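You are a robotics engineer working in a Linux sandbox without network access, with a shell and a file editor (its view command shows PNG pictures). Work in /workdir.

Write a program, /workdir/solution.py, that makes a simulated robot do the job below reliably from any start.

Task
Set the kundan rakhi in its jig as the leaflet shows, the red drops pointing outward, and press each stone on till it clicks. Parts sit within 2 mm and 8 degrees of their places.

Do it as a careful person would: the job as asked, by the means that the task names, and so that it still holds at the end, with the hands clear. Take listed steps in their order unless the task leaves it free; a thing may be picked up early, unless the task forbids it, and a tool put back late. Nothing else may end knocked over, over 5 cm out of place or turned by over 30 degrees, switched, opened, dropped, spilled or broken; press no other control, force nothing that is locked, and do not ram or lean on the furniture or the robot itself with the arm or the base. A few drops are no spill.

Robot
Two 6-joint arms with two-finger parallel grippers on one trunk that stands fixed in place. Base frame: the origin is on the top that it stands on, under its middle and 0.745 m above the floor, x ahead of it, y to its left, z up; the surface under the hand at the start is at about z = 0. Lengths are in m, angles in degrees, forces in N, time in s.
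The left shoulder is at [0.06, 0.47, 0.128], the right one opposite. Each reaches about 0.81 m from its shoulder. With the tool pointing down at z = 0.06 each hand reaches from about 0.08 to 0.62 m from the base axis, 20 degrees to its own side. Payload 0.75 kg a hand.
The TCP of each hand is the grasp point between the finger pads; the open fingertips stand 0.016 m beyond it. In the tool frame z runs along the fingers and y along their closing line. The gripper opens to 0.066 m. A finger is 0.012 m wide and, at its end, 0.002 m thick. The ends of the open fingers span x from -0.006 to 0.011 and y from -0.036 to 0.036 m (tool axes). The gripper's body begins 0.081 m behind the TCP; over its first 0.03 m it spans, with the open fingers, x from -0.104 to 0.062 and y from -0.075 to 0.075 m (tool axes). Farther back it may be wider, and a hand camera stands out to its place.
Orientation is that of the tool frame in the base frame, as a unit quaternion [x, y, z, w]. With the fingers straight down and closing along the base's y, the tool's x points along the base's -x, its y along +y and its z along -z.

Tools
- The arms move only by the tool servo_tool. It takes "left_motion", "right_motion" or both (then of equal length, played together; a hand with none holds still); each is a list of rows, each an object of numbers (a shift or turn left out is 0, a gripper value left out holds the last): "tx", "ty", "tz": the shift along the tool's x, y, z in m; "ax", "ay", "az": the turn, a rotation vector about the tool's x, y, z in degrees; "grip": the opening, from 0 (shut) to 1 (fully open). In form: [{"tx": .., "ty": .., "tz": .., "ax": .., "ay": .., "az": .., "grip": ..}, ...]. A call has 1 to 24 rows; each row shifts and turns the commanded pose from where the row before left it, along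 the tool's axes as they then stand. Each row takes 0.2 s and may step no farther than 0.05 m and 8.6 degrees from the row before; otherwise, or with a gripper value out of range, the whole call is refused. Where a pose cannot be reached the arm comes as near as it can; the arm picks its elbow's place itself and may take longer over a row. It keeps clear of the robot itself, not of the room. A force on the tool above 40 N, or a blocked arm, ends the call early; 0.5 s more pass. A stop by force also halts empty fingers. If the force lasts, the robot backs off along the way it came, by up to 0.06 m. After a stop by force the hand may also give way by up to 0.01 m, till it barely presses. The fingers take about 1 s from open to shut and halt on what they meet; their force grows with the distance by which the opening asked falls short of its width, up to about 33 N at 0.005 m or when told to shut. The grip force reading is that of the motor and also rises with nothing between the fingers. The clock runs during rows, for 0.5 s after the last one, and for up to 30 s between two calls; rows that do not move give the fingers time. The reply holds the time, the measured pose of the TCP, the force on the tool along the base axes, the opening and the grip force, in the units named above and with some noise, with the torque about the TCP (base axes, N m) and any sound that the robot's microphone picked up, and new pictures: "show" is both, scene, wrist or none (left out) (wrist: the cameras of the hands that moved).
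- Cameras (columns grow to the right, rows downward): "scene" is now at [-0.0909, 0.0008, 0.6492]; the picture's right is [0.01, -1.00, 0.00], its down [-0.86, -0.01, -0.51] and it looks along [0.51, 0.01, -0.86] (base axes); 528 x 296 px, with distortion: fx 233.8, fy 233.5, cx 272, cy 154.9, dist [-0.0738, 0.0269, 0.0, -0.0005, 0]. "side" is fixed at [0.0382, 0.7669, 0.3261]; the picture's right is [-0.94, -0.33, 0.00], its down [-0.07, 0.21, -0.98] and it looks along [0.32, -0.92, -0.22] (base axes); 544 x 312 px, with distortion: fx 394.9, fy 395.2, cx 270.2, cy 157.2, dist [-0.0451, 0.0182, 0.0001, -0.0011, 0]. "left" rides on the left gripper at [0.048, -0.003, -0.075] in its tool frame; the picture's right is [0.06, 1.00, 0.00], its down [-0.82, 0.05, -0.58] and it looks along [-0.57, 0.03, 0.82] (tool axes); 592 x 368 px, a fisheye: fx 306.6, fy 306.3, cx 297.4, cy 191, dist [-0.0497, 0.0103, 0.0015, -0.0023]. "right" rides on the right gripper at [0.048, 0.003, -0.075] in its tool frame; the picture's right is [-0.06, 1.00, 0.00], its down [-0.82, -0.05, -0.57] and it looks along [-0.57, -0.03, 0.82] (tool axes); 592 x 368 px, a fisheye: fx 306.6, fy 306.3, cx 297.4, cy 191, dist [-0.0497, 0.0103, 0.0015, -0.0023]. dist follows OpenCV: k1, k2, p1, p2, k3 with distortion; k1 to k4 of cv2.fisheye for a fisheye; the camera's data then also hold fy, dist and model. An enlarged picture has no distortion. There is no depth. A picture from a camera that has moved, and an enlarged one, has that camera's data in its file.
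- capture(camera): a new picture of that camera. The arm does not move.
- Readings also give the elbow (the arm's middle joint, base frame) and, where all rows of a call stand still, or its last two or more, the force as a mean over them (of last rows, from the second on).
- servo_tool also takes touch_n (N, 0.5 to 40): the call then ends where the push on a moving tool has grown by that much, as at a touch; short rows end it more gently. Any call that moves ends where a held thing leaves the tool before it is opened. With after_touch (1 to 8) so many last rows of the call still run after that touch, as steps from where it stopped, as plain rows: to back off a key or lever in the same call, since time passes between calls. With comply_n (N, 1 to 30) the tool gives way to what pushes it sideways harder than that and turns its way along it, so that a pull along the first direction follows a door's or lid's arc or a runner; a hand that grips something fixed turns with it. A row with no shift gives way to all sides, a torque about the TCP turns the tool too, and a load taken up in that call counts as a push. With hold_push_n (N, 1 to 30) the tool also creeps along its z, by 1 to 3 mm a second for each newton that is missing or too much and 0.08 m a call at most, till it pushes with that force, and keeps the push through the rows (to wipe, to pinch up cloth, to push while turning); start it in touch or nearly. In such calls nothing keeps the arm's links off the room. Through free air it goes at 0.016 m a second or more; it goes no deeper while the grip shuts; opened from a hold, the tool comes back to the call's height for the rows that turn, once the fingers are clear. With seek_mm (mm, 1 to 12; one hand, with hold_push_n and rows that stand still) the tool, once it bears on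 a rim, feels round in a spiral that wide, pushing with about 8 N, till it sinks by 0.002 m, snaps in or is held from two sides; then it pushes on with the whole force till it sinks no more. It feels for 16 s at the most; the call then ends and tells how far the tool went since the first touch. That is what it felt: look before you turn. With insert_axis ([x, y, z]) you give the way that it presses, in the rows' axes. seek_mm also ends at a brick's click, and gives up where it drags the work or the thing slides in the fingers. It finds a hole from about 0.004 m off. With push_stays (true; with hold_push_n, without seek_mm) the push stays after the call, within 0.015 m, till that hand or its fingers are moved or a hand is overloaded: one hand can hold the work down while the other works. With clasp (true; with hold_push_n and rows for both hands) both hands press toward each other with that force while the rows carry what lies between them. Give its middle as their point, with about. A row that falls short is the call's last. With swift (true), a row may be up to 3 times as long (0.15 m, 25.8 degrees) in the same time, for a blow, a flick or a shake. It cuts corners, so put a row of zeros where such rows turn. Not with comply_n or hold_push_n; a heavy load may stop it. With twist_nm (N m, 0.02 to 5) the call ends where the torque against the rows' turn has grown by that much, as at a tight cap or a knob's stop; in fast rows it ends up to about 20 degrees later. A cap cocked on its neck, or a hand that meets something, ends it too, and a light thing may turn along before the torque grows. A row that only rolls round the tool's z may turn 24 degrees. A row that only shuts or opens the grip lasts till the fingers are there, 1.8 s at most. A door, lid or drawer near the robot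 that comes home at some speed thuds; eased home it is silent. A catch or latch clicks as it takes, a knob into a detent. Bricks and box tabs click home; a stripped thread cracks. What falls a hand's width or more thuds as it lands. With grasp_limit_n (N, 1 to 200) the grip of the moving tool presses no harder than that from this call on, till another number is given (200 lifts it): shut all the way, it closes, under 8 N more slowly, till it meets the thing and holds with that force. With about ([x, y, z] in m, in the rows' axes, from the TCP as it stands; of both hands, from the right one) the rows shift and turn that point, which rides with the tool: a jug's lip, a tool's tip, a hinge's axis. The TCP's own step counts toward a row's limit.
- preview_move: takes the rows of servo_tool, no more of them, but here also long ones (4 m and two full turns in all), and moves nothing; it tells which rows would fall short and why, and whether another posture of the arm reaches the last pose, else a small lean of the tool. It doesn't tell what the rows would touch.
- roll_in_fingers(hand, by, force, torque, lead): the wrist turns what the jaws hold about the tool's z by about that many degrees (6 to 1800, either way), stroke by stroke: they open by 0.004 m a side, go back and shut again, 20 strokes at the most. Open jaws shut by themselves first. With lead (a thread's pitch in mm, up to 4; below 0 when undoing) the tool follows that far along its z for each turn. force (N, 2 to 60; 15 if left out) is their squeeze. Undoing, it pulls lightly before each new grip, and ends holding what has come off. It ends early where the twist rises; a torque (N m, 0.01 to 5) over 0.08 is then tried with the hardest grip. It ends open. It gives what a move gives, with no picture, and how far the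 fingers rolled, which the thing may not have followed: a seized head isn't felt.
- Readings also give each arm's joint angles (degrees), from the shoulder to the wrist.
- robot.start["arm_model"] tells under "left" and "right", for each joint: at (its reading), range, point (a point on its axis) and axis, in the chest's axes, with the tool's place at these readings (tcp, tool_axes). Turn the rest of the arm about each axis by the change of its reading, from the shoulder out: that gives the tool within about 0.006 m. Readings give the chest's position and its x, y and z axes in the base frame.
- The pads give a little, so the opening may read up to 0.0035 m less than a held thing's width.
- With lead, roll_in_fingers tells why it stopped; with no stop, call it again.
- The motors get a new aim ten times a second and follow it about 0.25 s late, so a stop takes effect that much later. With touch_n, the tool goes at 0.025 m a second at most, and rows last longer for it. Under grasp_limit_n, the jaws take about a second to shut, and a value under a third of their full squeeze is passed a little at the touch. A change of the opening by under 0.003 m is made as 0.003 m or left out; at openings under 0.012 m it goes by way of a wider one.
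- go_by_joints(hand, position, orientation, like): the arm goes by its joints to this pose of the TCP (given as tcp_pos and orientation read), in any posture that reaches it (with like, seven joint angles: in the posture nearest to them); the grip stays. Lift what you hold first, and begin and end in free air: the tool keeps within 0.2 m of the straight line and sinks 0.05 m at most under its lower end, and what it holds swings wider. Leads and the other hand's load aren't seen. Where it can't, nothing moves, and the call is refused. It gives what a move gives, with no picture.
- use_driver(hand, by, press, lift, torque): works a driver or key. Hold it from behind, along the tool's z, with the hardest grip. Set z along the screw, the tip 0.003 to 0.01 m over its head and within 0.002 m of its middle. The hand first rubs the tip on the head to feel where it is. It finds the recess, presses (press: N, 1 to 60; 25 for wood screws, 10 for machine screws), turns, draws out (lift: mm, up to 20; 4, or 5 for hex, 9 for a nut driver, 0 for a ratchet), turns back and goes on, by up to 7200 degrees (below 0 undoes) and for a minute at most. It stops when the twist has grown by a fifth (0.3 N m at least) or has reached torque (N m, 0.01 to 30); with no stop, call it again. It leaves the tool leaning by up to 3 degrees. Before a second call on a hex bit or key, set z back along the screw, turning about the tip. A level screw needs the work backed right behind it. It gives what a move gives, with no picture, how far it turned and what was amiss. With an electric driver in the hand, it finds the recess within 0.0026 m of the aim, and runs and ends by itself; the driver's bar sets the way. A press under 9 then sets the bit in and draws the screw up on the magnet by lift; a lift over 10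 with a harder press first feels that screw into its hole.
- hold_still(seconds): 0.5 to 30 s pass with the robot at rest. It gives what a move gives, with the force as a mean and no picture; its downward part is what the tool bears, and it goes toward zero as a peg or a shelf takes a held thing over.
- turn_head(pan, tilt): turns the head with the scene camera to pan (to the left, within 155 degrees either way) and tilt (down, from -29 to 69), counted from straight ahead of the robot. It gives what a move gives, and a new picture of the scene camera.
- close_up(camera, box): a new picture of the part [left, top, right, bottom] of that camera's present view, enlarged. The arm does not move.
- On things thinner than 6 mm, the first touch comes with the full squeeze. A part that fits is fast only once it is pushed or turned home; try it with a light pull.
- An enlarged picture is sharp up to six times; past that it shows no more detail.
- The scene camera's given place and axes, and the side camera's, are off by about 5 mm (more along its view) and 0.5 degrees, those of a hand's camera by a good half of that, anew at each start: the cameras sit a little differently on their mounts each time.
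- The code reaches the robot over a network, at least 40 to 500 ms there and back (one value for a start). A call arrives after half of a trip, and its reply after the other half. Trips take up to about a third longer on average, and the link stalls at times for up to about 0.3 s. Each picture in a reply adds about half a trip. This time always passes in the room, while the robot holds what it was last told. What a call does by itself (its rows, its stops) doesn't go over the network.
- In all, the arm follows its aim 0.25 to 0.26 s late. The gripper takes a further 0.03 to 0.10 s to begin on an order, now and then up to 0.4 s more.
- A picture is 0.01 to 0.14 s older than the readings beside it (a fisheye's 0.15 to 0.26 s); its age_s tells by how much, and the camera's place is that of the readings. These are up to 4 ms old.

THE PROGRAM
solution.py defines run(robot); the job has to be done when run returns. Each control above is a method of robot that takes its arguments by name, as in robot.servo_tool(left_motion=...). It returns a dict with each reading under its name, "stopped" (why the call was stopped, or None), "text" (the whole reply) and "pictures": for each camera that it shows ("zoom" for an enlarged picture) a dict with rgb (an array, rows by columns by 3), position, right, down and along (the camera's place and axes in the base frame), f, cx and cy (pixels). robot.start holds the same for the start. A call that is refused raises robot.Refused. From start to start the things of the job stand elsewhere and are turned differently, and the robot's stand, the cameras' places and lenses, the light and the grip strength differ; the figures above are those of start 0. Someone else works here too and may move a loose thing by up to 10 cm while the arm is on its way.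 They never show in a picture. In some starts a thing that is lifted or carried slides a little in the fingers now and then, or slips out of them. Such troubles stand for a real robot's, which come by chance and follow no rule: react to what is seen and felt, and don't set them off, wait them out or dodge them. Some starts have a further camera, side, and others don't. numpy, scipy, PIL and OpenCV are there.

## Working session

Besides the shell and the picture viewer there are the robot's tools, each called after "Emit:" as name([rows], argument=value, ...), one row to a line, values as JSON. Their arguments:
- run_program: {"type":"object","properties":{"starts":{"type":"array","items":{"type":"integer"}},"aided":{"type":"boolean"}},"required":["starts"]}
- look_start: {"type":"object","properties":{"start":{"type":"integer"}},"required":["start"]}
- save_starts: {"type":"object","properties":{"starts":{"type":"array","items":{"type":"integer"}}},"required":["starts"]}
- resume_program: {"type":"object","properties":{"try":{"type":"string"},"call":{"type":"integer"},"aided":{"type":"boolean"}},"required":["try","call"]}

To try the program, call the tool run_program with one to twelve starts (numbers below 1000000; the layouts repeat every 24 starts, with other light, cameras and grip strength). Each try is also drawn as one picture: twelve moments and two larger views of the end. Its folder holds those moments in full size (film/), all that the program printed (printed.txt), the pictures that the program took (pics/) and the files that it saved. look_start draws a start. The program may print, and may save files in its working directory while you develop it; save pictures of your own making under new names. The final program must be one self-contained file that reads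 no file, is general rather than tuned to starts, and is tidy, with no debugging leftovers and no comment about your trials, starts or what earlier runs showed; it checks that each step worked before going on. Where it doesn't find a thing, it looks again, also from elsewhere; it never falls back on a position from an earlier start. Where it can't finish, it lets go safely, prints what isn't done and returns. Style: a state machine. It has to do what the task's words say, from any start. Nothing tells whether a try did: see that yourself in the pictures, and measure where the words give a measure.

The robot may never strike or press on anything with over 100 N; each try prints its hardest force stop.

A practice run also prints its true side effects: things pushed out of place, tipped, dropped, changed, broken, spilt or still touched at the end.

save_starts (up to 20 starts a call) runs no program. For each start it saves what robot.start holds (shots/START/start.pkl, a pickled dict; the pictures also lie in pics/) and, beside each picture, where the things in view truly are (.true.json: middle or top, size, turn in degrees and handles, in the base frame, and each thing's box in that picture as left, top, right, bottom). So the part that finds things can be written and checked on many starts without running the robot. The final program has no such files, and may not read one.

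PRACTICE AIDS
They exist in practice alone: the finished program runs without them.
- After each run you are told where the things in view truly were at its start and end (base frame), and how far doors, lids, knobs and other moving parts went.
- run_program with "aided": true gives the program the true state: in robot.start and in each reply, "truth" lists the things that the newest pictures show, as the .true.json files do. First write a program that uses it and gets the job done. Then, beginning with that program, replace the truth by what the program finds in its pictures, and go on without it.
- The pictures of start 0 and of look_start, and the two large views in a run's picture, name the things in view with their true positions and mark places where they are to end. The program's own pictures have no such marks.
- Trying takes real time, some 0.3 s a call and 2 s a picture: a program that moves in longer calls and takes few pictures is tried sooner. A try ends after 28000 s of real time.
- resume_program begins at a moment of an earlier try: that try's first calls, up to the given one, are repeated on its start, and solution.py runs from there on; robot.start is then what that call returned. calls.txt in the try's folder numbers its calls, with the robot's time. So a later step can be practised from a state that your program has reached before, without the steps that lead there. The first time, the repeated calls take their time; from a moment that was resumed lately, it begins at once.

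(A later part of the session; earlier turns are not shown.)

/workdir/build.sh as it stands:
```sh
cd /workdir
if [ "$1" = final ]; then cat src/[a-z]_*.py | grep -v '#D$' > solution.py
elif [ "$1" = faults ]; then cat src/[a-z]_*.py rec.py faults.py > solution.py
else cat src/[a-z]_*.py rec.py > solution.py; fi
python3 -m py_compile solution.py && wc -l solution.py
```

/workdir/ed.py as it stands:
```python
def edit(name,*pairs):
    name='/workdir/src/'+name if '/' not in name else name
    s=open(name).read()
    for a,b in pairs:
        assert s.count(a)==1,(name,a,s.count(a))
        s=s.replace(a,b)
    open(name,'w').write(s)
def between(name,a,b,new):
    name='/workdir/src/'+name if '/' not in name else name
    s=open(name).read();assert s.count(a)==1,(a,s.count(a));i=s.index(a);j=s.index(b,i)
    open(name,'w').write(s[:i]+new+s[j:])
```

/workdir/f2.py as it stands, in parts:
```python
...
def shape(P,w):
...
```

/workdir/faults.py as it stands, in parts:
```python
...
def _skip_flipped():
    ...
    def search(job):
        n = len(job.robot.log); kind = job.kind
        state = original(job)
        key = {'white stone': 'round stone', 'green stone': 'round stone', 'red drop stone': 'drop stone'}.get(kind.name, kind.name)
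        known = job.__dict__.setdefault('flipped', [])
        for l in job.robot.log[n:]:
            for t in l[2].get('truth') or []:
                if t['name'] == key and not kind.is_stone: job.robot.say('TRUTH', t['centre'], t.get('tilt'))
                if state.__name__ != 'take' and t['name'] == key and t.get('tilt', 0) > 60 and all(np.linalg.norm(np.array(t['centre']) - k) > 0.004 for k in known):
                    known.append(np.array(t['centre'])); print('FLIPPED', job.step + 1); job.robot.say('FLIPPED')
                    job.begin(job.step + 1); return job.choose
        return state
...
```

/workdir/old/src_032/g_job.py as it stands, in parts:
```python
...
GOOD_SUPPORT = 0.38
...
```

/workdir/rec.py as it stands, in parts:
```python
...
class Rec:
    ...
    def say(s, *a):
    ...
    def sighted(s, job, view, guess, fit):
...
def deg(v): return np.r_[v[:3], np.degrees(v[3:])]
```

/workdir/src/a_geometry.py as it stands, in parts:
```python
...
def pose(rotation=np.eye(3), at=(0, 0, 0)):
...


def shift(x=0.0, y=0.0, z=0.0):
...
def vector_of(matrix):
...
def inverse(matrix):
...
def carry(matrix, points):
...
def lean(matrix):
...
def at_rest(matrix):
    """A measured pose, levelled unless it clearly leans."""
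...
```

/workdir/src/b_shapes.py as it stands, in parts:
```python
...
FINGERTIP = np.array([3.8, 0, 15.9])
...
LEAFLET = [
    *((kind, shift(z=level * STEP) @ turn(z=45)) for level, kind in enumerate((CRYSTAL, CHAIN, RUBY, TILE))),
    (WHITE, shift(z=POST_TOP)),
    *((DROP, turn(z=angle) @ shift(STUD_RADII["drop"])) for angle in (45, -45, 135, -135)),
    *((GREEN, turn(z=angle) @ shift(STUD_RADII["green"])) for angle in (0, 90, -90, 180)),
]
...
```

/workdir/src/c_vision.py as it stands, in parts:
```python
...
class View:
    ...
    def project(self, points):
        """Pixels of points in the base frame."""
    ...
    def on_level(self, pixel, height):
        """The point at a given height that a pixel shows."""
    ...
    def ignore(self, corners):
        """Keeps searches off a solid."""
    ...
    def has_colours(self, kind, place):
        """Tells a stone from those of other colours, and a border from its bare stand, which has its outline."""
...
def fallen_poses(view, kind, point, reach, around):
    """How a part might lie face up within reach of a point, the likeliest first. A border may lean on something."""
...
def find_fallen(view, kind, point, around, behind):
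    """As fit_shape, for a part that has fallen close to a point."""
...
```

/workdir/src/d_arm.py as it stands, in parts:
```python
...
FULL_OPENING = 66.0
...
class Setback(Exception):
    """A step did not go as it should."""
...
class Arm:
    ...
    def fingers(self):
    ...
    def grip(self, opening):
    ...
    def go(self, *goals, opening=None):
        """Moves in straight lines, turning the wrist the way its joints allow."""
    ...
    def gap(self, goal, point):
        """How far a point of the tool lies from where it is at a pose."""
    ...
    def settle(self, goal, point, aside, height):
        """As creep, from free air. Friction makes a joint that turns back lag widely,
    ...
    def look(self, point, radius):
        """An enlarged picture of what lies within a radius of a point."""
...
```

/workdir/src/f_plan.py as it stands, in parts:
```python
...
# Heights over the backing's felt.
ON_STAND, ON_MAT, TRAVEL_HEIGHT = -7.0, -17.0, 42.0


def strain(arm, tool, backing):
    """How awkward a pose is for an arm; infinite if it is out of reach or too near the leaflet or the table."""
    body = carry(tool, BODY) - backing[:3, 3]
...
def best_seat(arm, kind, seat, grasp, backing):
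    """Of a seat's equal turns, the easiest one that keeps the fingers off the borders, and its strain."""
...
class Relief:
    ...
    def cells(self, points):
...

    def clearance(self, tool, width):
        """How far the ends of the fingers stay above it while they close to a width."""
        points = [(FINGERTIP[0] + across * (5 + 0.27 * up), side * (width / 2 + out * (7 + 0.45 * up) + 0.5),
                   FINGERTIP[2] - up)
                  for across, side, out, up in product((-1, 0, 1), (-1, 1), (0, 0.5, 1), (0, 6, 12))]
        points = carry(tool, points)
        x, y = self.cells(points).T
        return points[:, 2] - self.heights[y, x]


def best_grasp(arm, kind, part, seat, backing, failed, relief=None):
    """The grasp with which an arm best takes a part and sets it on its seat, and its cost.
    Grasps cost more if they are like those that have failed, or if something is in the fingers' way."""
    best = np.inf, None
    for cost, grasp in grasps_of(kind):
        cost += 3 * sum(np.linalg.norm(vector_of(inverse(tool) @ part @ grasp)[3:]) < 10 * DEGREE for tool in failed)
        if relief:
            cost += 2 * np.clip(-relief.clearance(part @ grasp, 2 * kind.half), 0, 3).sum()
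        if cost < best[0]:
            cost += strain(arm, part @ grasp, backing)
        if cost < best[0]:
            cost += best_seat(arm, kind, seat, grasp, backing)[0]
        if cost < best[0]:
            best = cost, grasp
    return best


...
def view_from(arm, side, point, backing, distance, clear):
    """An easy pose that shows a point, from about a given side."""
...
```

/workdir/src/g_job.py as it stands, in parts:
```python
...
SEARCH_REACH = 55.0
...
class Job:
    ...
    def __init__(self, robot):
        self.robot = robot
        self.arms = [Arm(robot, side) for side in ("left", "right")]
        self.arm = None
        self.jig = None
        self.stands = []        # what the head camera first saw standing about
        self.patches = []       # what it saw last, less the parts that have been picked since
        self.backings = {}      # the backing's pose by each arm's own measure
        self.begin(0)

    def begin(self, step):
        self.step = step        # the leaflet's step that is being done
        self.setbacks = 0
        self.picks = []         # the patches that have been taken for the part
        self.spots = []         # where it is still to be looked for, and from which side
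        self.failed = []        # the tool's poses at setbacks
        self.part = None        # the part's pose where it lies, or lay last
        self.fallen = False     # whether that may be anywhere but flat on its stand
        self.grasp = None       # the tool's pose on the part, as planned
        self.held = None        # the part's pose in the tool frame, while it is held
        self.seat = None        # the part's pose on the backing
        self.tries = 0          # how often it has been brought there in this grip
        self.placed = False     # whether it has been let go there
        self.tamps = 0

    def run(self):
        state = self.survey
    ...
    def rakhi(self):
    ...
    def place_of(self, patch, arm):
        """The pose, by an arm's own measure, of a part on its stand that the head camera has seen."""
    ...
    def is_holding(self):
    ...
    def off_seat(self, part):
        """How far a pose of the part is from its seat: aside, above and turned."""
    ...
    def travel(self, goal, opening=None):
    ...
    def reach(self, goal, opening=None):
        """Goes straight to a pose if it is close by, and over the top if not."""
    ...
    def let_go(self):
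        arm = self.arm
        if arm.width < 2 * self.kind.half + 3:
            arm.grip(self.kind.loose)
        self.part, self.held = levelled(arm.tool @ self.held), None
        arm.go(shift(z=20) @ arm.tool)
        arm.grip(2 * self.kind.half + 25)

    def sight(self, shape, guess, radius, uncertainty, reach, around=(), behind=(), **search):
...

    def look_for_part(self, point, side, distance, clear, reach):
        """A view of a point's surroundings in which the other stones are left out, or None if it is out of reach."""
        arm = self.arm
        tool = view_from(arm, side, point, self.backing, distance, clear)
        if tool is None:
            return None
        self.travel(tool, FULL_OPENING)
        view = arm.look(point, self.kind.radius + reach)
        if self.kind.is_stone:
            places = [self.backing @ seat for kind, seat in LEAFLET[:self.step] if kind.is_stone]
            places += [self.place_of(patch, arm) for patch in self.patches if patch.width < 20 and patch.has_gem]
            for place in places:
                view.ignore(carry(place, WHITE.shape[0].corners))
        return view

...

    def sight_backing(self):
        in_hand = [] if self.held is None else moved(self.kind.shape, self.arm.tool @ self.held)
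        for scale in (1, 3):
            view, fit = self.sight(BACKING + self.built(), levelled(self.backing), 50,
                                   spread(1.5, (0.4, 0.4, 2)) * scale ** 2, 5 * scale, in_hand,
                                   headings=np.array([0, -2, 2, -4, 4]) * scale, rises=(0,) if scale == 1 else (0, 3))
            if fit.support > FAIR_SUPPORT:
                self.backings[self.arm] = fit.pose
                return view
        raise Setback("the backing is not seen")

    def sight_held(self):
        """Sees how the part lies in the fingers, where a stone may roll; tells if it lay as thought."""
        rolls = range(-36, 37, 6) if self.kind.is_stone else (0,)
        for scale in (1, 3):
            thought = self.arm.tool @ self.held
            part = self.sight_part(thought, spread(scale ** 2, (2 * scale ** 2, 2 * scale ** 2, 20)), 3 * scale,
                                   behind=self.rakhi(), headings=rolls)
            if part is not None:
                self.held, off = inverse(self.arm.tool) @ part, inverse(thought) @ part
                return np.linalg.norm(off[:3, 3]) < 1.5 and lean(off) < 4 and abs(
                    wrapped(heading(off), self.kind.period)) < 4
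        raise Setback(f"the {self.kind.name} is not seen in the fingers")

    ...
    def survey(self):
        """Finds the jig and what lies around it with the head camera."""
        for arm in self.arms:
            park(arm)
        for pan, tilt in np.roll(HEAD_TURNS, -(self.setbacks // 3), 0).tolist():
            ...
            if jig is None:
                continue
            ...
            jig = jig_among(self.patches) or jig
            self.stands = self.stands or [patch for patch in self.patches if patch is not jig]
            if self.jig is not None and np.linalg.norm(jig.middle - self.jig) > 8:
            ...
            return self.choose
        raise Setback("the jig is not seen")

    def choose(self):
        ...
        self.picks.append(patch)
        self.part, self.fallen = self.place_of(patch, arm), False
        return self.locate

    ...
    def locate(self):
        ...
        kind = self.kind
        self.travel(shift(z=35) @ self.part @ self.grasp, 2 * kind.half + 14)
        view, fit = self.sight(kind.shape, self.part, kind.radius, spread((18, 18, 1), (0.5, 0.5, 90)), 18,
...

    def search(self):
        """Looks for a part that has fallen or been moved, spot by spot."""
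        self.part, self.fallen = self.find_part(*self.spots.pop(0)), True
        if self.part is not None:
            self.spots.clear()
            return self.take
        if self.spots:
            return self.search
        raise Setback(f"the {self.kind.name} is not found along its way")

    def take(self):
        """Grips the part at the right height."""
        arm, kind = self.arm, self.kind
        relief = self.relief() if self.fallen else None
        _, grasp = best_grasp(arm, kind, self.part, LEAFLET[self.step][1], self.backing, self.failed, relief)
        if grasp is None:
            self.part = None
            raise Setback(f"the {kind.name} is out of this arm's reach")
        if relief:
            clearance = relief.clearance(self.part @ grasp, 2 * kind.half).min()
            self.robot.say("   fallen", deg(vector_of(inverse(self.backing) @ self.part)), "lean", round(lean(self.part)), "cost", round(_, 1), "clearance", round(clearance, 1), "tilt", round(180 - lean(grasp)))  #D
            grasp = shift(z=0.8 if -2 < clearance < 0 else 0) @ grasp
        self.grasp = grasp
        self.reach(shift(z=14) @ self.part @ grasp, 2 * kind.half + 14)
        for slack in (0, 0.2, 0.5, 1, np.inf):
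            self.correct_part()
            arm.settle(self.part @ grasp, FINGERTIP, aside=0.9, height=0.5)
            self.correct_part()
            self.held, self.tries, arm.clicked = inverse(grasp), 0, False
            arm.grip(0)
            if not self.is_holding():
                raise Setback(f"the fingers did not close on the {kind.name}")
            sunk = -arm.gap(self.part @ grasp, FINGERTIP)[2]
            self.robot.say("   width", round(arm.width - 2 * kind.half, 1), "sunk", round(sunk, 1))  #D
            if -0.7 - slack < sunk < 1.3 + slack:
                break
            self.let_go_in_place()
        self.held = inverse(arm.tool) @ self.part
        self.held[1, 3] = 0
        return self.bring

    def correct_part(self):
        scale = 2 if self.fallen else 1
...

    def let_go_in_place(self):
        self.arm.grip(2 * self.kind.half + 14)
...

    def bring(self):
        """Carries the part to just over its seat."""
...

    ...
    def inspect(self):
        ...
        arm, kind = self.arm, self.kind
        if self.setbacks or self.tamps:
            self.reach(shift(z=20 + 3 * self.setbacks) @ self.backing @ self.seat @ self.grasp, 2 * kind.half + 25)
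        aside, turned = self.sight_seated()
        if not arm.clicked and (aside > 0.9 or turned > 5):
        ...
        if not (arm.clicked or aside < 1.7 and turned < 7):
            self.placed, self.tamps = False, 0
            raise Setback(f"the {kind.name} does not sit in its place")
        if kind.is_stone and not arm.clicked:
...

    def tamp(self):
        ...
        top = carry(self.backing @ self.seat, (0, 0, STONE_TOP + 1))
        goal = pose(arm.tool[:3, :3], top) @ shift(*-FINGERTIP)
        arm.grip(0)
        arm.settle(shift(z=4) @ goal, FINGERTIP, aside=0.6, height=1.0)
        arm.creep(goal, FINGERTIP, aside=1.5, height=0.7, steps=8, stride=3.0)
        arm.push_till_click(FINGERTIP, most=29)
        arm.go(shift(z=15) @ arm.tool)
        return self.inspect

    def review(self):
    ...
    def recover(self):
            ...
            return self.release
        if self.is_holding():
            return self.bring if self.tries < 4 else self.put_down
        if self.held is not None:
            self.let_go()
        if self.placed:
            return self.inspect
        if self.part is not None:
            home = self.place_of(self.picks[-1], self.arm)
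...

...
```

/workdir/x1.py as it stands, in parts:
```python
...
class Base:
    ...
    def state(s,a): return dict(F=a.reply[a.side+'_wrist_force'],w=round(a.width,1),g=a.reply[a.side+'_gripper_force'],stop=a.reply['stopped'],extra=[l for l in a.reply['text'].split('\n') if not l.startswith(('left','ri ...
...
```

View /workdir/pics/v1.png

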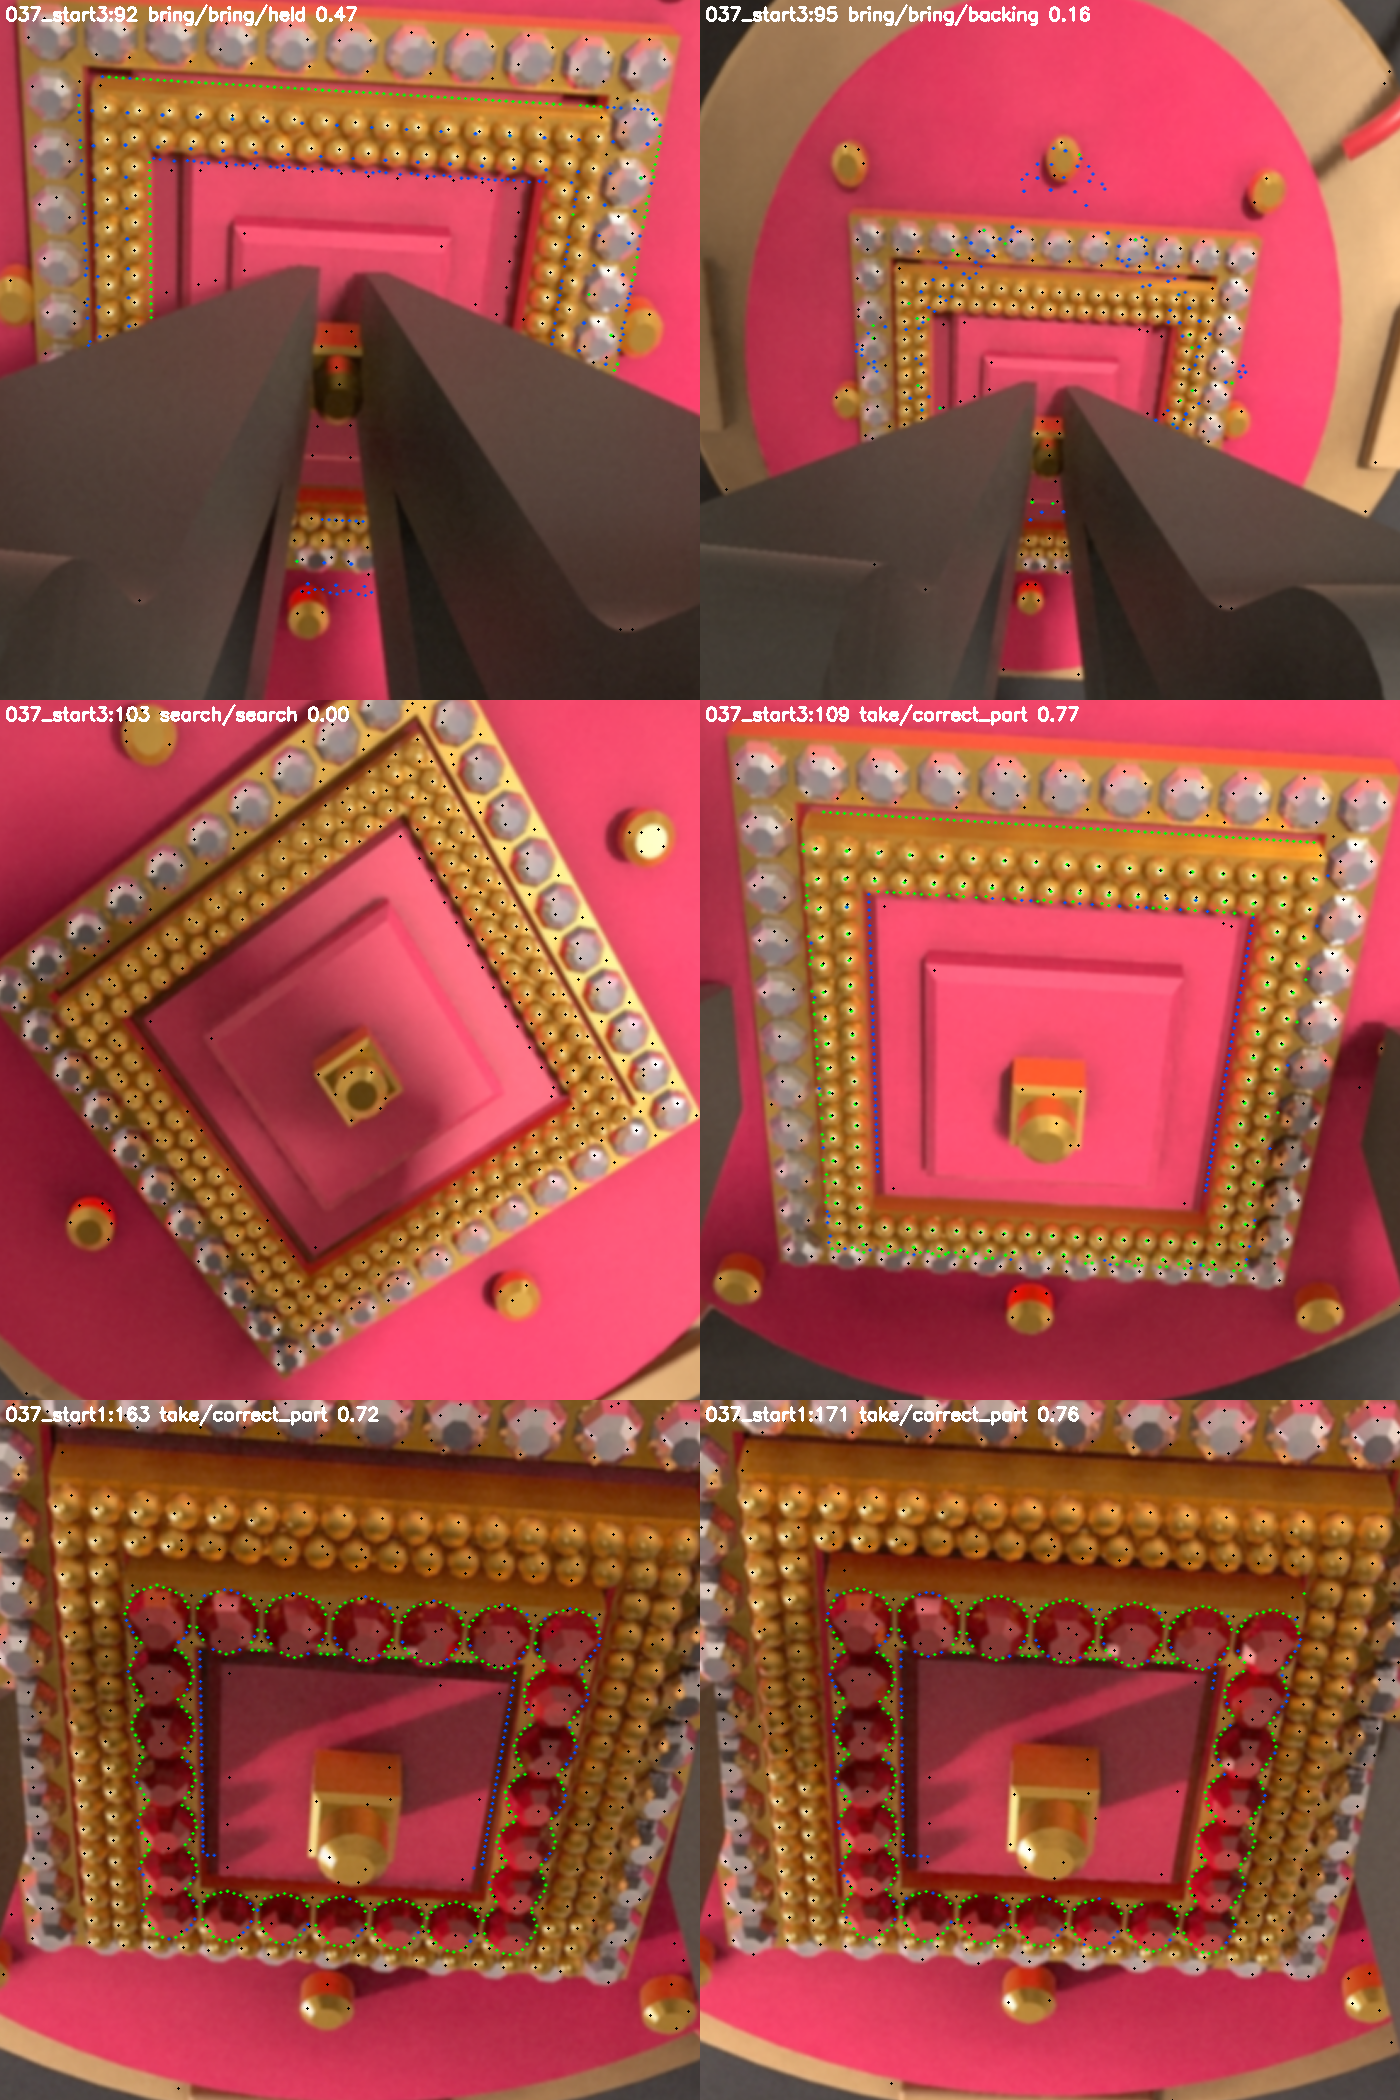

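```bash
cd /workdir && python3 - <<'E'
from ed import *
between('f_plan.py','    def clearance(self','def best_grasp(','''    def clearances(self, tool, width, spare):
        """How far points on the fingers' ends stay above it while they close to a width from some way more."""
        points = [(across * (5 + 0.27 * up), side * (width / 2 + 0.5 + out * (spare / 2 + 0.45 * up)), -up)
                  for across, side, out, up in product((-1, 0, 1), (-1, 1), (0, 0.5, 1), (0, 6, 12))]
        points = carry(tool, FINGERTIP + points)
        x, y = self.cells(points).T
        return points[:, 2] - self.heights[y, x]


''')
edit('f_plan.py',('''            cost += 2 * np.clip(-relief.clearance(part @ grasp, 2 * kind.half), 0, 3).sum()''',
'''            cost += np.clip(-relief.clearances(part @ grasp, 2 * kind.half, NARROW), 0, 4).sum()'''),
('''ON_STAND, ON_MAT, TRAVEL_HEIGHT = -7.0, -17.0, 42.0
''','''ON_STAND, ON_MAT, TRAVEL_HEIGHT = -7.0, -17.0, 42.0

# How much wider than a part the fingers open: in a tight spot, to take it, and to look at it.
NARROW, WIDE, CLEAR = 6.0, 14.0, 25.0
'''))
between('g_job.py','    def look_for_part(','    def sight_backing(self):','''    def other_stones(self):
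        """The poses of the stones that might be mistaken for the part: those that are set and those still to come."""
        if not self.kind.is_stone:
            return []
        return [*(self.backing @ seat for kind, seat in LEAFLET[:self.step] if kind.is_stone),
                *(self.place_of(patch, self.arm) for patch in self.patches if patch.width < 20 and patch.has_gem)]

    def look_for_part(self, point, side, distance, clear, reach):
        """A view of a point's surroundings without the other stones, or None if it is out of reach."""
        tool = view_from(self.arm, side, point, self.backing, distance, clear)
        if tool is None:
            return None
        self.travel(tool, FULL_OPENING)
        view = self.arm.look(point, self.kind.radius + reach)
        for stone in self.other_stones():
            view.ignore(carry(stone, self.kind.shape[0].corners))
        return view

    def find_part(self, spot, side):
        """The pose of the part, if it lies face up near a spot. A look from high up tells where to look closely."""
        arm, kind = self.arm, self.kind
        view = self.look_for_part(spot, side, distance=210, clear=23, reach=SEARCH_REACH)
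        places = []
        for trial in fallen_poses(view, kind, spot, SEARCH_REACH, arm.fingers()) if view else []:
            place = view.on_level(view.project(trial[:3, 3]), spot[2])
            if all(np.linalg.norm(place - other) > 12 for other in places):
                places.append(place)
        for place in places[:3]:
            view = self.look_for_part(place, side, distance=150, clear=15, reach=12)
            fit = view and find_fallen(view, kind, place, arm.fingers(), self.rakhi())
            if fit: self.robot.sighted(self, view, shift(*place), fit)  #D
            if (fit and fit.support > GOOD_SUPPORT and view.has_colours(kind, fit.pose)
                    and all(np.hypot(*(fit.pose - stone)[:2, 3]) > 7 for stone in self.other_stones())):
                return at_rest(fit.pose)
        return None

''')
between('g_job.py','    def search(self):','    def correct_part(self):','''    def search(self):
        """Looks for a part that has fallen or been moved, spot by spot. It may have fallen into its place."""
        self.part, self.fallen = self.find_part(*self.spots.pop(0)), True
        if self.part is None:
            if self.spots:
                return self.search
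            raise Setback(f"the {self.kind.name} is not found face up along its way")
        self.spots.clear()
        aside, above, turned = self.off_seat(self.part)
        self.placed = aside < 2.5 and above < 2 and turned < 8 and lean(self.part) < 5 and self.rejections < 2
        return self.inspect if self.placed else self.take

    def take(self):
        """Grips the part at the right height."""
        arm, kind = self.arm, self.kind
        opening = 2 * kind.half + self.plan_grasp()
        self.reach(shift(z=14) @ self.part @ self.grasp, opening)
        for slack in (0, 0.2, 0.5, 1, np.inf):
            self.correct_part()
            arm.settle(self.part @ self.grasp, FINGERTIP, aside=0.9, height=0.5)
            self.correct_part()
            self.held, self.tries, arm.clicked = inverse(self.grasp), 0, False
            arm.grip(0)
            if not self.is_holding():
                raise Setback(f"the fingers did not close on the {kind.name}")
            sunk = -arm.gap(self.part @ self.grasp, FINGERTIP)[2]
            self.robot.say("   width", round(arm.width - 2 * kind.half, 1), "sunk", round(sunk, 1))  #D
            if -0.7 - slack < sunk < 1.3 + slack:
                break
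            arm.grip(opening)
            self.held = None
        self.held = inverse(arm.tool) @ self.part
        self.held[1, 3] = 0
        return self.bring

    def plan_grasp(self):
        """Settles the grasp and the turn of the seat; tells how much wider than the part the fingers may open."""
        kind, seat = LEAFLET[self.step]
        relief = self.relief() if self.fallen else None
        _, grasp = best_grasp(self.arm, kind, self.part, seat, self.backing, self.failed, relief)
        if grasp is None:
            self.part = None
            raise Setback(f"the {kind.name} is out of this arm's reach")
        self.grasp, self.seat = grasp, best_seat(self.arm, kind, seat, grasp, self.backing)[1]
        if relief: self.robot.say("   fallen", deg(vector_of(inverse(self.backing) @ self.part)), "lean", round(lean(self.part)), "cost", round(_, 1), "clearance", np.array([relief.clearances(self.part @ grasp, 2 * kind.half, w).min() for w in (WIDE, NARROW)]), "tilt", round(180 - lean(grasp)))  #D
        if not relief or relief.clearances(self.part @ grasp, 2 * kind.half, WIDE).min() > 0.3:
            return WIDE
        clearance = relief.clearances(self.part @ grasp, 2 * kind.half, NARROW).min()
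        self.grasp = shift(z=np.clip(0.2 - clearance, 0, 1.2)) @ grasp
        return NARROW

''')
between('g_job.py','    def let_go_in_place','    def bring(self):','')
edit('g_job.py',
('''        self.seat = None        # the part's pose on the backing
''','''        self.seat = None        # the part's pose on the backing
'''),
('''        self.tamps = 0

    def run(self):''','''        self.rejections = 0     # how often it was then seen not to sit
        self.tamps = 0          # how often it has been pressed since it was let go

    def run(self):'''),
('''        self.backings = {}      # the backing's pose by each arm's own measure
''','''        self.backings = {}      # the backing's pose by each arm's own measure
        self.misses = 0         # how often in a row it was not seen there
'''),
('''        arm.grip(2 * self.kind.half + 25)
''','''        arm.grip(2 * self.kind.half + CLEAR)
'''),
('''self.part @ self.grasp, 2 * kind.half + 14)''','''self.part @ self.grasp, 2 * kind.half + WIDE)'''),
('''                self.backings[self.arm] = fit.pose
                return view
''','''                self.backings[self.arm], self.misses = fit.pose, 0
                return view
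        self.misses += 1
'''),
('''        rolls = range(-36, 37, 6) if self.kind.is_stone else (0,)
''','''        if not self.is_holding():
            raise Setback(f"the {self.kind.name} has slipped out of the fingers")
        rolls = range(-36, 37, 6) if self.kind.is_stone else (0,)
'''),
('''        self.part, self.fallen = self.place_of(patch, arm), False''','''        self.part, self.seat, self.fallen = self.place_of(patch, arm), seat, False'''),
('''        if self.setbacks or self.tamps:
            self.reach(shift(z=20 + 3 * self.setbacks) @ self.backing @ self.seat @ self.grasp, 2 * kind.half + 25)
''',''),
('''            self.placed, self.tamps = False, 0
''','''            self.placed, self.rejections, self.tamps = False, self.rejections + 1, 0
'''),
('''        goal = pose(arm.tool[:3, :3], top) @ shift(*-FINGERTIP)
        arm.grip(0)
''','''        goal = pose((self.backing @ self.seat @ self.grasp)[:3, :3], top) @ shift(*-FINGERTIP)
        self.reach(shift(z=22) @ goal, opening=0)
'''),
('''        arm.go(shift(z=15) @ arm.tool)
        return self.inspect''','''        arm.go(shift(z=15) @ arm.tool)
        arm.grip(2 * self.kind.half + CLEAR)
        return self.inspect'''),
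('''        if self.is_holding():
            return self.bring if self.tries < 4 else self.put_down
        if self.held is not None:
            self.let_go()
        if self.placed:
            return self.inspect
''','''        if self.held is not None and not self.is_holding():
            self.let_go()
        if self.misses > 1:
            self.misses = 0
            return self.survey
        if self.held is not None:
            return self.bring if self.tries < 4 else self.put_down
        if self.placed:
            self.reach(shift(z=20 + 3 * self.setbacks) @ self.backing @ self.seat @ self.grasp,
                       2 * self.kind.half + CLEAR)
            return self.inspect
'''))
between('g_job.py','            self.stands = self.stands or','        raise Setback("the jig is not seen")','''            under_way = self.held is not None or self.placed
            if self.jig is not None and np.linalg.norm(jig.middle - self.jig) > 8:
                self.backings = {self.arm: shift(*jig.middle - self.jig) @ self.backing} if under_way else {}
                self.stands = []
            self.jig = jig.middle
            self.stands = self.stands or [patch for patch in self.patches if patch is not jig]
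            self.robot.say("  jig", self.jig, len(self.patches))  #D
            return self.recover if under_way else self.choose
''')
edit('/workdir/faults.py',("if state.__name__ != 'take' and","if state.__name__ == 'search' and"),("        if t['name'] == key and not kind.is_stone: job.robot.say('TRUTH', t['centre'], t.get('tilt'))\n        ","        if t['name'] == key and not kind.is_stone and l is job.robot.log[-1]: job.robot.say('TRUTH', t['centre'], t.get('tilt'))\n        "))
E
sh build.sh faults; grep -h "eased" runs/037*/notes.txt | wc -l;  grep -h -B1 "eased" runs/037*/notes.txt | grep -v '^--'; grep -h "fallen" runs/037_start[02]/notes.txt
```

```text
1720 solution.py
8
[284 673s]      push 1 [-0.18 -0.1  -1.81] 7.5
[285 674s]      eased [-0.22 -1.76 -2.82] -0.5
[370 819s]      push 7 [-0.27 -0.09 -1.3 ] 15.8
[371 821s]      eased [ 1.37 -2.12 -2.72] 1.8
[459 973s]      push 4 [-0.02 -0.01 -1.35] 12.8
[460 974s]      eased [-0.19 -1.61 -3.74] -2.7
[453 1242s]      push 4 [-0.33 -0.3  -1.4 ] 9.3
[454 1243s]      eased [ 1.17 -2.56 -3.06] -1.9
[554 1396s]      push 7 [-1.08 -0.56 -2.46] 10.5
[555 1397s]      eased [ 0.26 -1.98 -2.28] -0.4
[630 1508s]      push 4 [-0.41  0.19 -1.6 ] 13.7
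[631 1509s]      eased [-0.7  -1.68 -3.43] 1.4
[733 1678s]      push 4 [ 0.11 -0.65 -1.48] 10.1
[734 1679s]      eased [-0.92 -1.44 -2.67] 0.1
[943 2032s]      push 16 [-0.93 -1.81 -5.38] 22.3
[944 2033s]      eased [-0.82 -2.07 -5.19] -2.5
[92 205s]    fallen [  0.74  57.7   -5.66 -29.04   8.55  -0.77] lean 30 cost 0.1 clearance 5.9 tilt 0
[147 335s]    fallen [ 2.39 -3.22  8.73  0.09 -0.01 45.11] lean 0 cost 0.1 clearance 1.0 tilt 0
[260 635s]    fallen [   4.84 -158.96  -21.54    0.     -0.      0.83] lean 0 cost 2.8 clearance 2.7 tilt 12
[334 772s]    fallen [  90.2  -157.55  -17.5    -0.77    0.6     1.09] lean 0 cost 5.4 clearance 2.6 tilt 16
[429 934s]    fallen [  56.91 -153.19   -7.1    -1.12    1.05   -1.73] lean 0 cost 3.6 clearance 1.8 tilt 8
[492 1034s]    fallen [20.25 19.65  1.15 -0.46  1.26 43.7 ] lean 0 cost 10.3 clearance 2.5 tilt 20
[635 1254s]    fallen [ 58.3  -78.59  -6.52  -0.61   8.41 -57.66] lean 8 cost 13.6 clearance 3.5 tilt 16
[61 138s]    fallen [ -4.06 -10.08   4.87  12.69  -0.2    0.27] lean 13 cost 0.0 clearance 0.2 tilt 0
[118 259s]    fallen [ -3.05  33.62   3.1  -10.07  -3.27   5.52] lean 10 cost 0.0 clearance 1.2 tilt 0
[200 597s]    fallen [ 80.22 207.11  -7.36  -0.13  -0.06   2.34] lean 0 cost 0.0 clearance 1.0 tilt 0
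[285 998s]    fallen [-0.47 -0.87 13.09  3.49 -5.64  3.22] lean 7 cost 0.0 clearance 0.7 tilt 0
[377 1166s]    fallen [ 10.53 -38.53   0.56  -0.    -0.    43.75] lean 0 cost 2.3 clearance 0.4 tilt 8
[508 1335s]    fallen [  99.58 -161.88  -17.53    0.2    -0.07    1.33] lean 0 cost 5.0 clearance 2.6 tilt 16
[531 1365s]    fallen [ 100.09 -161.65  -16.89    0.2    -0.07    1.64] lean 0 cost 5.8 clearance 2.6 tilt 16
[607 1478s]    fallen [ -18.39 -166.67  -16.53   -0.12   -0.11    3.72] lean 0 cost 3.0 clearance 2.8 tilt 8
[709 1641s]    fallen [ 109.27 -106.26   -8.72    0.34    0.24    1.72] lean 0 cost 6.9 clearance 2.7 tilt 12
[765 1751s]    fallen [ 19.87 -20.64  -0.1   -0.11  -0.39 -47.33] lean 0 cost 9.4 clearance -1.9 tilt 16
[833 1886s]    fallen [-68.61 -26.26 -16.68  -0.    -0.43 -79.45] lean 0 cost 0.3 clearance 2.9 tilt 4
[877 1962s]    fallen [ 19.73 -19.25   0.79  -0.11  -0.39 -49.84] lean 0 cost 2.8 clearance 2.9 tilt 4
[987 2076s]    fallen [ 38.29 -66.74 -14.92   0.19  -0.17 -61.55] lean 0 cost 0.4 clearance 2.9 tilt 4
[993 2087s]    fallen [ 36.59 -65.24  -5.    -0.67  -3.83 -61.21] lean 4 cost 1.9 clearance 3.4 tilt 4
```

Emit:
run_program(starts=[0,1,2,3], aided=true)

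```text
start 0: the program ran to its end; ended at 1825 s after 919 calls; force stops 0; side effects: rk disc was pushed out of place; rk cord a was pushed out of place; picture: runs/038_start0/film.png
truly, at the start (base frame, m): crystal border middle [0.385, 0.195, 0.023], turned -90.0 degrees; ball chain border middle [0.303, 0.27, 0.023], turned -90.0 degrees; ruby border middle [0.385, 0.27, 0.023], turned -90.0 degrees; centre tile middle [0.315, 0.197, 0.022], turned -90.0 degrees; drop stone middle [0.408, -0.045, 0.024], turned 0.0 degrees; drop stone middle [0.408, -0.125, 0.024], turned 0.0 degrees; drop stone middle [0.364, -0.085, 0.024], turned 0.0 degrees; drop stone middle [0.32, -0.165, 0.024], turned 0.0 degrees; round stone middle [0.405, -0.085, 0.024], turned -90.0 degrees; round stone middle [0.361, -0.165, 0.024], turned -90.0 degrees; round stone middle [0.317, -0.045, 0.024], turned -90.0 degrees; round stone middle [0.317, -0.125, 0.024], turned -90.0 degrees; round stone middle [0.361, -0.125, 0.024], turned -90.0 degrees; rakhi backing middle [0.298, 0.065, 0.034], turned -90.0 degrees; rakhi tie middle [0.255, 0.169, 0.014]; rakhi board middle [0.323, 0.065, 0.014], turned -90.0 degrees
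truly, at the end (base frame, m): crystal border middle [0.374, 0.07, 0.025], turned 149.0 degrees; ball chain border middle [0.374, 0.07, 0.028], turned 149.0 degrees; ruby border middle [0.375, 0.07, 0.03], turned -119.0 degrees; centre tile middle [0.376, 0.07, 0.033], turned -119.0 degrees; drop stone middle [0.329, 0.012, 0.014], turned 4.0 degrees; drop stone middle [0.4, 0.054, 0.021], turned -31.0 degrees; drop stone middle [0.389, 0.096, 0.022], turned 62.0 degrees; drop stone middle [0.359, 0.043, 0.031], turned -119.0 degrees; round stone middle [0.407, -0.076, 0.024], turned -90.0 degrees; round stone middle [0.363, -0.156, 0.024], turned -90.0 degrees; round stone middle [0.319, -0.036, 0.024], turned -90.0 degrees; round stone middle [0.319, -0.116, 0.024], turned -90.0 degrees; round stone middle [0.376, 0.07, 0.039], turned 149.0 degrees; orange t-shirt middle [0.321, 0.505, 0.032], its own corners (two of the hem, then the upper outer ends) [[0.242, 0.5, 0.001], [0.314, 0.508, 0.001], [0.37, 0.406, 0.001], [0.266, 0.581, 0.001]], the middle of its top edge [0.405, 0.482, 0.005], 20% lying open
FAULT 1 moved 0.68
FAULT 2 way 0.73
Step 2: the ball chain border has slipped out of the fingers
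FAULT 3 seat 0.93
Step 3: the ruby border has slipped out of the fingers
FAULT 4 near 0.99
Step 4: the centre tile has slipped out of the fingers
FAULT 5 moved 0.36
Step 5: the white stone is not on its stand
FAULT 6 way 0.15
Step 6: the red drop stone has slipped out of the fingers
FAULT 7 lift 0.61
Step 7: the red drop stone has slipped out of the fingers
FAULT 8 way 0.24
Step 8: the red drop stone has slipped out of the fingers
FAULT 9 near 0.77
Step 9: the red drop stone has slipped out of the fingers
Step 9: the red drop stone is not between the fingers
Step 9: the red drop stone is not between the fingers
Step 9: the backing is not seen
Step 9: the backing is not seen
Step 9: the jig is not seen
Step 9: the red drop stone did not click
Step 9: the backing is not seen
Step 9: the red drop stone is not between the fingers
Step 9: the backing is not seen
Step 9: the jig is not seen
Step 9: the red drop stone did not click
Not done: red drop stone, green stone, green stone, green stone, green stone

start 1: the program ran to its end; ended at 1329 s after 650 calls; force stops 0; side effects: none; picture: runs/038_start1/film.png
truly, at the start (base frame, m): crystal border middle [0.385, 0.145, 0.023], turned -90.0 degrees; ball chain border middle [0.303, 0.22, 0.023], turned -90.0 degrees; ruby border middle [0.385, 0.22, 0.023], turned -90.0 degrees; centre tile middle [0.315, 0.147, 0.022], turned -90.0 degrees; drop stone middle [0.408, -0.095, 0.024], turned 0.0 degrees; drop stone middle [0.408, -0.175, 0.024], turned 0.0 degrees; drop stone middle [0.364, -0.135, 0.024], turned 0.0 degrees; drop stone middle [0.32, -0.215, 0.024], turned 0.0 degrees; round stone middle [0.405, -0.135, 0.024], turned -90.0 degrees; round stone middle [0.361, -0.215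, 0.024], turned -90.0 degrees; round stone middle [0.317, -0.095, 0.024], turned -90.0 degrees; round stone middle [0.317, -0.175, 0.024], turned -90.0 degrees; round stone middle [0.361, -0.175, 0.024], turned -90.0 degrees; rakhi backing middle [0.298, 0.015, 0.034], turned -90.0 degrees; rakhi tie middle [0.255, 0.119, 0.014]; rakhi board middle [0.323, 0.015, 0.014], turned -90.0 degrees
truly, at the end (base frame, m): crystal border middle [0.297, 0.015, 0.03], turned -46.0 degrees; ball chain border middle [0.297, 0.015, 0.033], turned -46.0 degrees; ruby border middle [0.297, 0.015, 0.036], turned -136.0 degrees; centre tile middle [0.297, 0.015, 0.038], turned -46.0 degrees; drop stone middle [0.323, -0.077, 0.014], turned 10.0 degrees; drop stone middle [0.364, 0.069, 0.014], turned -53.0 degrees; drop stone middle [0.275, -0.007, 0.031], turned -134.0 degrees; drop stone middle [0.309, -0.072, 0.014], turned -137.0 degrees; round stone middle [0.26, 0.016, 0.031], turned -134.0 degrees; round stone middle [0.324, -0.228, 0.014], turned -117.0 degrees; round stone middle [0.31, -0.048, 0.015], turned 35.0 degrees; round stone middle [0.334, 0.014, 0.031], turned -136.0 degrees; round stone middle [0.333, -0.094, 0.015], turned -168.0 degrees; orange t-shirt middle [0.321, 0.454, 0.032], its own corners (two of the hem, then the upper outer ends) [[0.242, 0.45, 0.001], [0.314, 0.458, 0.001], [0.37, 0.356, 0.001], [0.266, 0.531, 0.001]], the middle of its top edge [0.405, 0.432, 0.005], 20% lying open; rakhi tie middle [0.257, 0.118, 0.014]
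FAULT 1 seat 0.24
FAULT 2 near 0.18
Step 2: the ball chain border has slipped out of the fingers
FAULT 3 seat 0.57
Step 3: the ruby border has slipped out of the fingers
FAULT 4 way 0.19
Step 4: the centre tile has slipped out of the fingers
FAULT 5 way 0.44
Step 5: the white stone has slipped out of the fingers
FLIPPED 5
FAULT 6 way 0.96
Step 6: the red drop stone has slipped out of the fingers
FLIPPED 6
FAULT 7 near 0.03
Step 7: the red drop stone has slipped out of the fingers
FLIPPED 7
FAULT 8 way 0.76
Step 8: the red drop stone has slipped out of the fingers
FLIPPED 8
FAULT 9 moved 0.55
Step 9: the red drop stone is not on its stand
FAULT 10 seat 0.16
FAULT 11 lift 0.31
Step 11: the green stone has slipped out of the fingers
FLIPPED 11
FAULT 12 seat 0.39
Step 12: the green stone has slipped out of the fingers
FLIPPED 12
FAULT 13 moved 0.39
Step 13: the green stone is not on its stand
Not done: the red drop stone of step 6 is not seen in its place
Not done: the red drop stone of step 7 is not seen in its place
Not done: the red drop stone of step 8 is not seen in its place
Not done: the green stone of step 11 is not seen in its place
Not done: the green stone of step 12 is not seen in its place

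start 2: the program ran to its end; ended at 1861 s after 1044 calls; force stops 0; side effects: none; picture: runs/038_start2/film.png
truly, at the start (base frame, m): crystal border middle [0.385, 0.195, 0.023], turned -90.0 degrees; ball chain border middle [0.303, 0.27, 0.023], turned -90.0 degrees; ruby border middle [0.385, 0.27, 0.023], turned -90.0 degrees; centre tile middle [0.315, 0.197, 0.022], turned -90.0 degrees; drop stone middle [0.408, -0.045, 0.024], turned 0.0 degrees; drop stone middle [0.408, -0.125, 0.024], turned 0.0 degrees; drop stone middle [0.364, -0.085, 0.024], turned 0.0 degrees; drop stone middle [0.32, -0.165, 0.024], turned 0.0 degrees; round stone middle [0.405, -0.085, 0.024], turned -90.0 degrees; round stone middle [0.361, -0.165, 0.024], turned -90.0 degrees; round stone middle [0.317, -0.045, 0.024], turned -90.0 degrees; round stone middle [0.317, -0.125, 0.024], turned -90.0 degrees; round stone middle [0.361, -0.125, 0.024], turned -90.0 degrees; rakhi backing middle [0.298, 0.065, 0.034], turned -90.0 degrees; rakhi tie middle [0.255, 0.169, 0.014]; rakhi board middle [0.323, 0.065, 0.014], turned -90.0 degrees
truly, at the end (base frame, m): crystal border middle [0.297, 0.065, 0.03], turned -49.0 degrees; ball chain border middle [0.297, 0.065, 0.033], turned -49.0 degrees; ruby border middle [0.297, 0.065, 0.036], turned -139.0 degrees; centre tile middle [0.297, 0.065, 0.038], turned -139.0 degrees; drop stone middle [0.274, 0.045, 0.031], turned -140.0 degrees; drop stone middle [0.32, 0.085, 0.031], turned 40.0 degrees; drop stone middle [0.218, -0.025, 0.014], turned -139.0 degrees; drop stone middle [0.317, 0.041, 0.031], turned -50.0 degrees; round stone middle [0.26, 0.068, 0.031], turned 40.0 degrees; round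 stone middle [0.3, 0.102, 0.031], turned -48.0 degrees; round stone middle [0.334, 0.062, 0.031], turned -49.0 degrees; round stone middle [0.31, -0.13, 0.015], turned -63.0 degrees; round stone middle [0.297, 0.065, 0.044], turned -140.0 degrees; orange t-shirt middle [0.321, 0.505, 0.032], its own corners (two of the hem, then the upper outer ends) [[0.242, 0.5, 0.001], [0.314, 0.508, 0.001], [0.37, 0.406, 0.001], [0.266, 0.581, 0.001]], the middle of its top edge [0.405, 0.482, 0.005], 20% lying open; rakhi tie middle [0.257, 0.168, 0.013]
FAULT 1 way 0.99
Step 1: the crystal border has slipped out of the fingers
FAULT 2 near 0.58
Step 2: the ball chain border has slipped out of the fingers
Step 2: stopped in row 6 (left hand): the held thing left the tool; the commanded pose is now the measured one
FAULT 3 lift 0.61
Step 3: the ruby border has slipped out of the fingers
FAULT 4 near 0.12
Step 4: the centre tile has slipped out of the fingers
FAULT 5 near 0.96
Step 5: the white stone has slipped out of the fingers
FAULT 6 way 0.11
Step 6: the red drop stone has slipped out of the fingers
FAULT 7 moved 0.86
Step 7: the red drop stone is not on its stand
FAULT 8 near 0.5
Step 8: the red drop stone has slipped out of the fingers
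FLIPPED 8
FAULT 9 lift 0.54
Step 9: the red drop stone has slipped out of the fingers
FAULT 10 way 0.47
Step 10: the green stone has slipped out of the fingers
FAULT 11 seat 0.58
Step 11: the green stone did not click
Step 11: the green stone does not get down to its stud
Step 11: the green stone does not get down to its stud
Step 11: the green stone does not get down to its stud
FAULT 12 lift 0.35
Step 12: the green stone has slipped out of the fingers
FLIPPED 12
FAULT 13 moved 0.94
Step 13: the green stone is not on its stand
Not done: the red drop stone of step 8 is not seen in its place
Not done: the green stone of step 12 is not seen in its place

start 3: the program ran to its end; ended at 1769 s after 1023 calls; force stops 0; side effects: none; picture: runs/038_start3/film.png
truly, at the start (base frame, m): crystal border middle [0.385, 0.195, 0.023], turned -90.0 degrees; ball chain border middle [0.303, 0.27, 0.023], turned -90.0 degrees; ruby border middle [0.385, 0.27, 0.023], turned -90.0 degrees; centre tile middle [0.315, 0.197, 0.022], turned -90.0 degrees; drop stone middle [0.408, -0.045, 0.024], turned 0.0 degrees; drop stone middle [0.408, -0.125, 0.024], turned 0.0 degrees; drop stone middle [0.364, -0.085, 0.024], turned 0.0 degrees; drop stone middle [0.32, -0.165, 0.024], turned 0.0 degrees; round stone middle [0.405, -0.085, 0.024], turned -90.0 degrees; round stone middle [0.361, -0.165, 0.024], turned -90.0 degrees; round stone middle [0.317, -0.045, 0.024], turned -90.0 degrees; round stone middle [0.317, -0.125, 0.024], turned -90.0 degrees; round stone middle [0.361, -0.125, 0.024], turned -90.0 degrees; rakhi backing middle [0.298, 0.065, 0.034], turned -90.0 degrees; rakhi tie middle [0.255, 0.169, 0.014]; rakhi board middle [0.323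, 0.065, 0.014], turned -90.0 degrees
truly, at the end (base frame, m): crystal border middle [0.299, 0.064, 0.03], turned -134.0 degrees; ball chain border middle [0.299, 0.063, 0.033], turned -135.0 degrees; ruby border middle [0.299, 0.063, 0.036], turned -45.0 degrees; centre tile middle [0.299, 0.063, 0.038], turned -45.0 degrees; drop stone middle [0.308, -0.021, 0.014], turned -63.0 degrees; drop stone middle [0.321, 0.085, 0.031], turned 43.0 degrees; drop stone middle [0.278, 0.085, 0.031], turned 136.0 degrees; drop stone middle [0.321, 0.042, 0.031], turned -46.0 degrees; round stone middle [0.262, 0.064, 0.031], turned 90.0 degrees; round stone middle [0.299, 0.026, 0.031], turned -45.0 degrees; round stone middle [0.337, 0.064, 0.031], turned 1.0 degrees; round stone middle [0.264, -0.013, 0.015], turned -141.0 degrees; round stone middle [0.299, 0.064, 0.044], turned -135.0 degrees; orange t-shirt middle [0.321, 0.504, 0.032], its own corners (two of the hem, then the upper outer ends) [[0.242, 0.5, 0.001], [0.314, 0.508, 0.001], [0.37, 0.406, 0.001], [0.266, 0.581, 0.001]], the middle of its top edge [0.405, 0.482, 0.005], 20% lying open; rakhi tie middle [0.257, 0.167, 0.013]; rakhi leaflet middle [0.571, 0.125, 0.133], turned -92.0 degrees
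FAULT 1 moved 0.0
FAULT 2 seat 0.89
Step 2: the ball chain border has slipped out of the fingers
FAULT 3 near 0.17
Step 3: the ruby border has slipped out of the fingers
FAULT 4 way 0.4
Step 4: the centre tile has slipped out of the fingers
FAULT 5 way 0.51
Step 5: the white stone has slipped out of the fingers
FAULT 6 near 0.75
Step 6: the red drop stone has slipped out of the fingers
FAULT 7 moved 0.1
Step 7: the red drop stone is not on its stand
FAULT 8 seat 0.63
Step 8: the red drop stone has slipped out of the fingers
Step 8: the hand does not get to its place
Step 8: the hand does not get to its place
FAULT 9 way 0.67
Step 9: the red drop stone has slipped out of the fingers
FLIPPED 9
FAULT 10 lift 0.73
Step 10: the green stone has slipped out of the fingers
FAULT 11 near 0.51
Step 11: the green stone has slipped out of the fingers
FLIPPED 11
FAULT 12 way 0.46
Step 12: the green stone has slipped out of the fingers
FAULT 13 way 0.36
Step 13: the green stone has slipped out of the fingers
Not done: the red drop stone of step 9 is not seen in its place
Not done: the green stone of step 11 is not seen in its place
```

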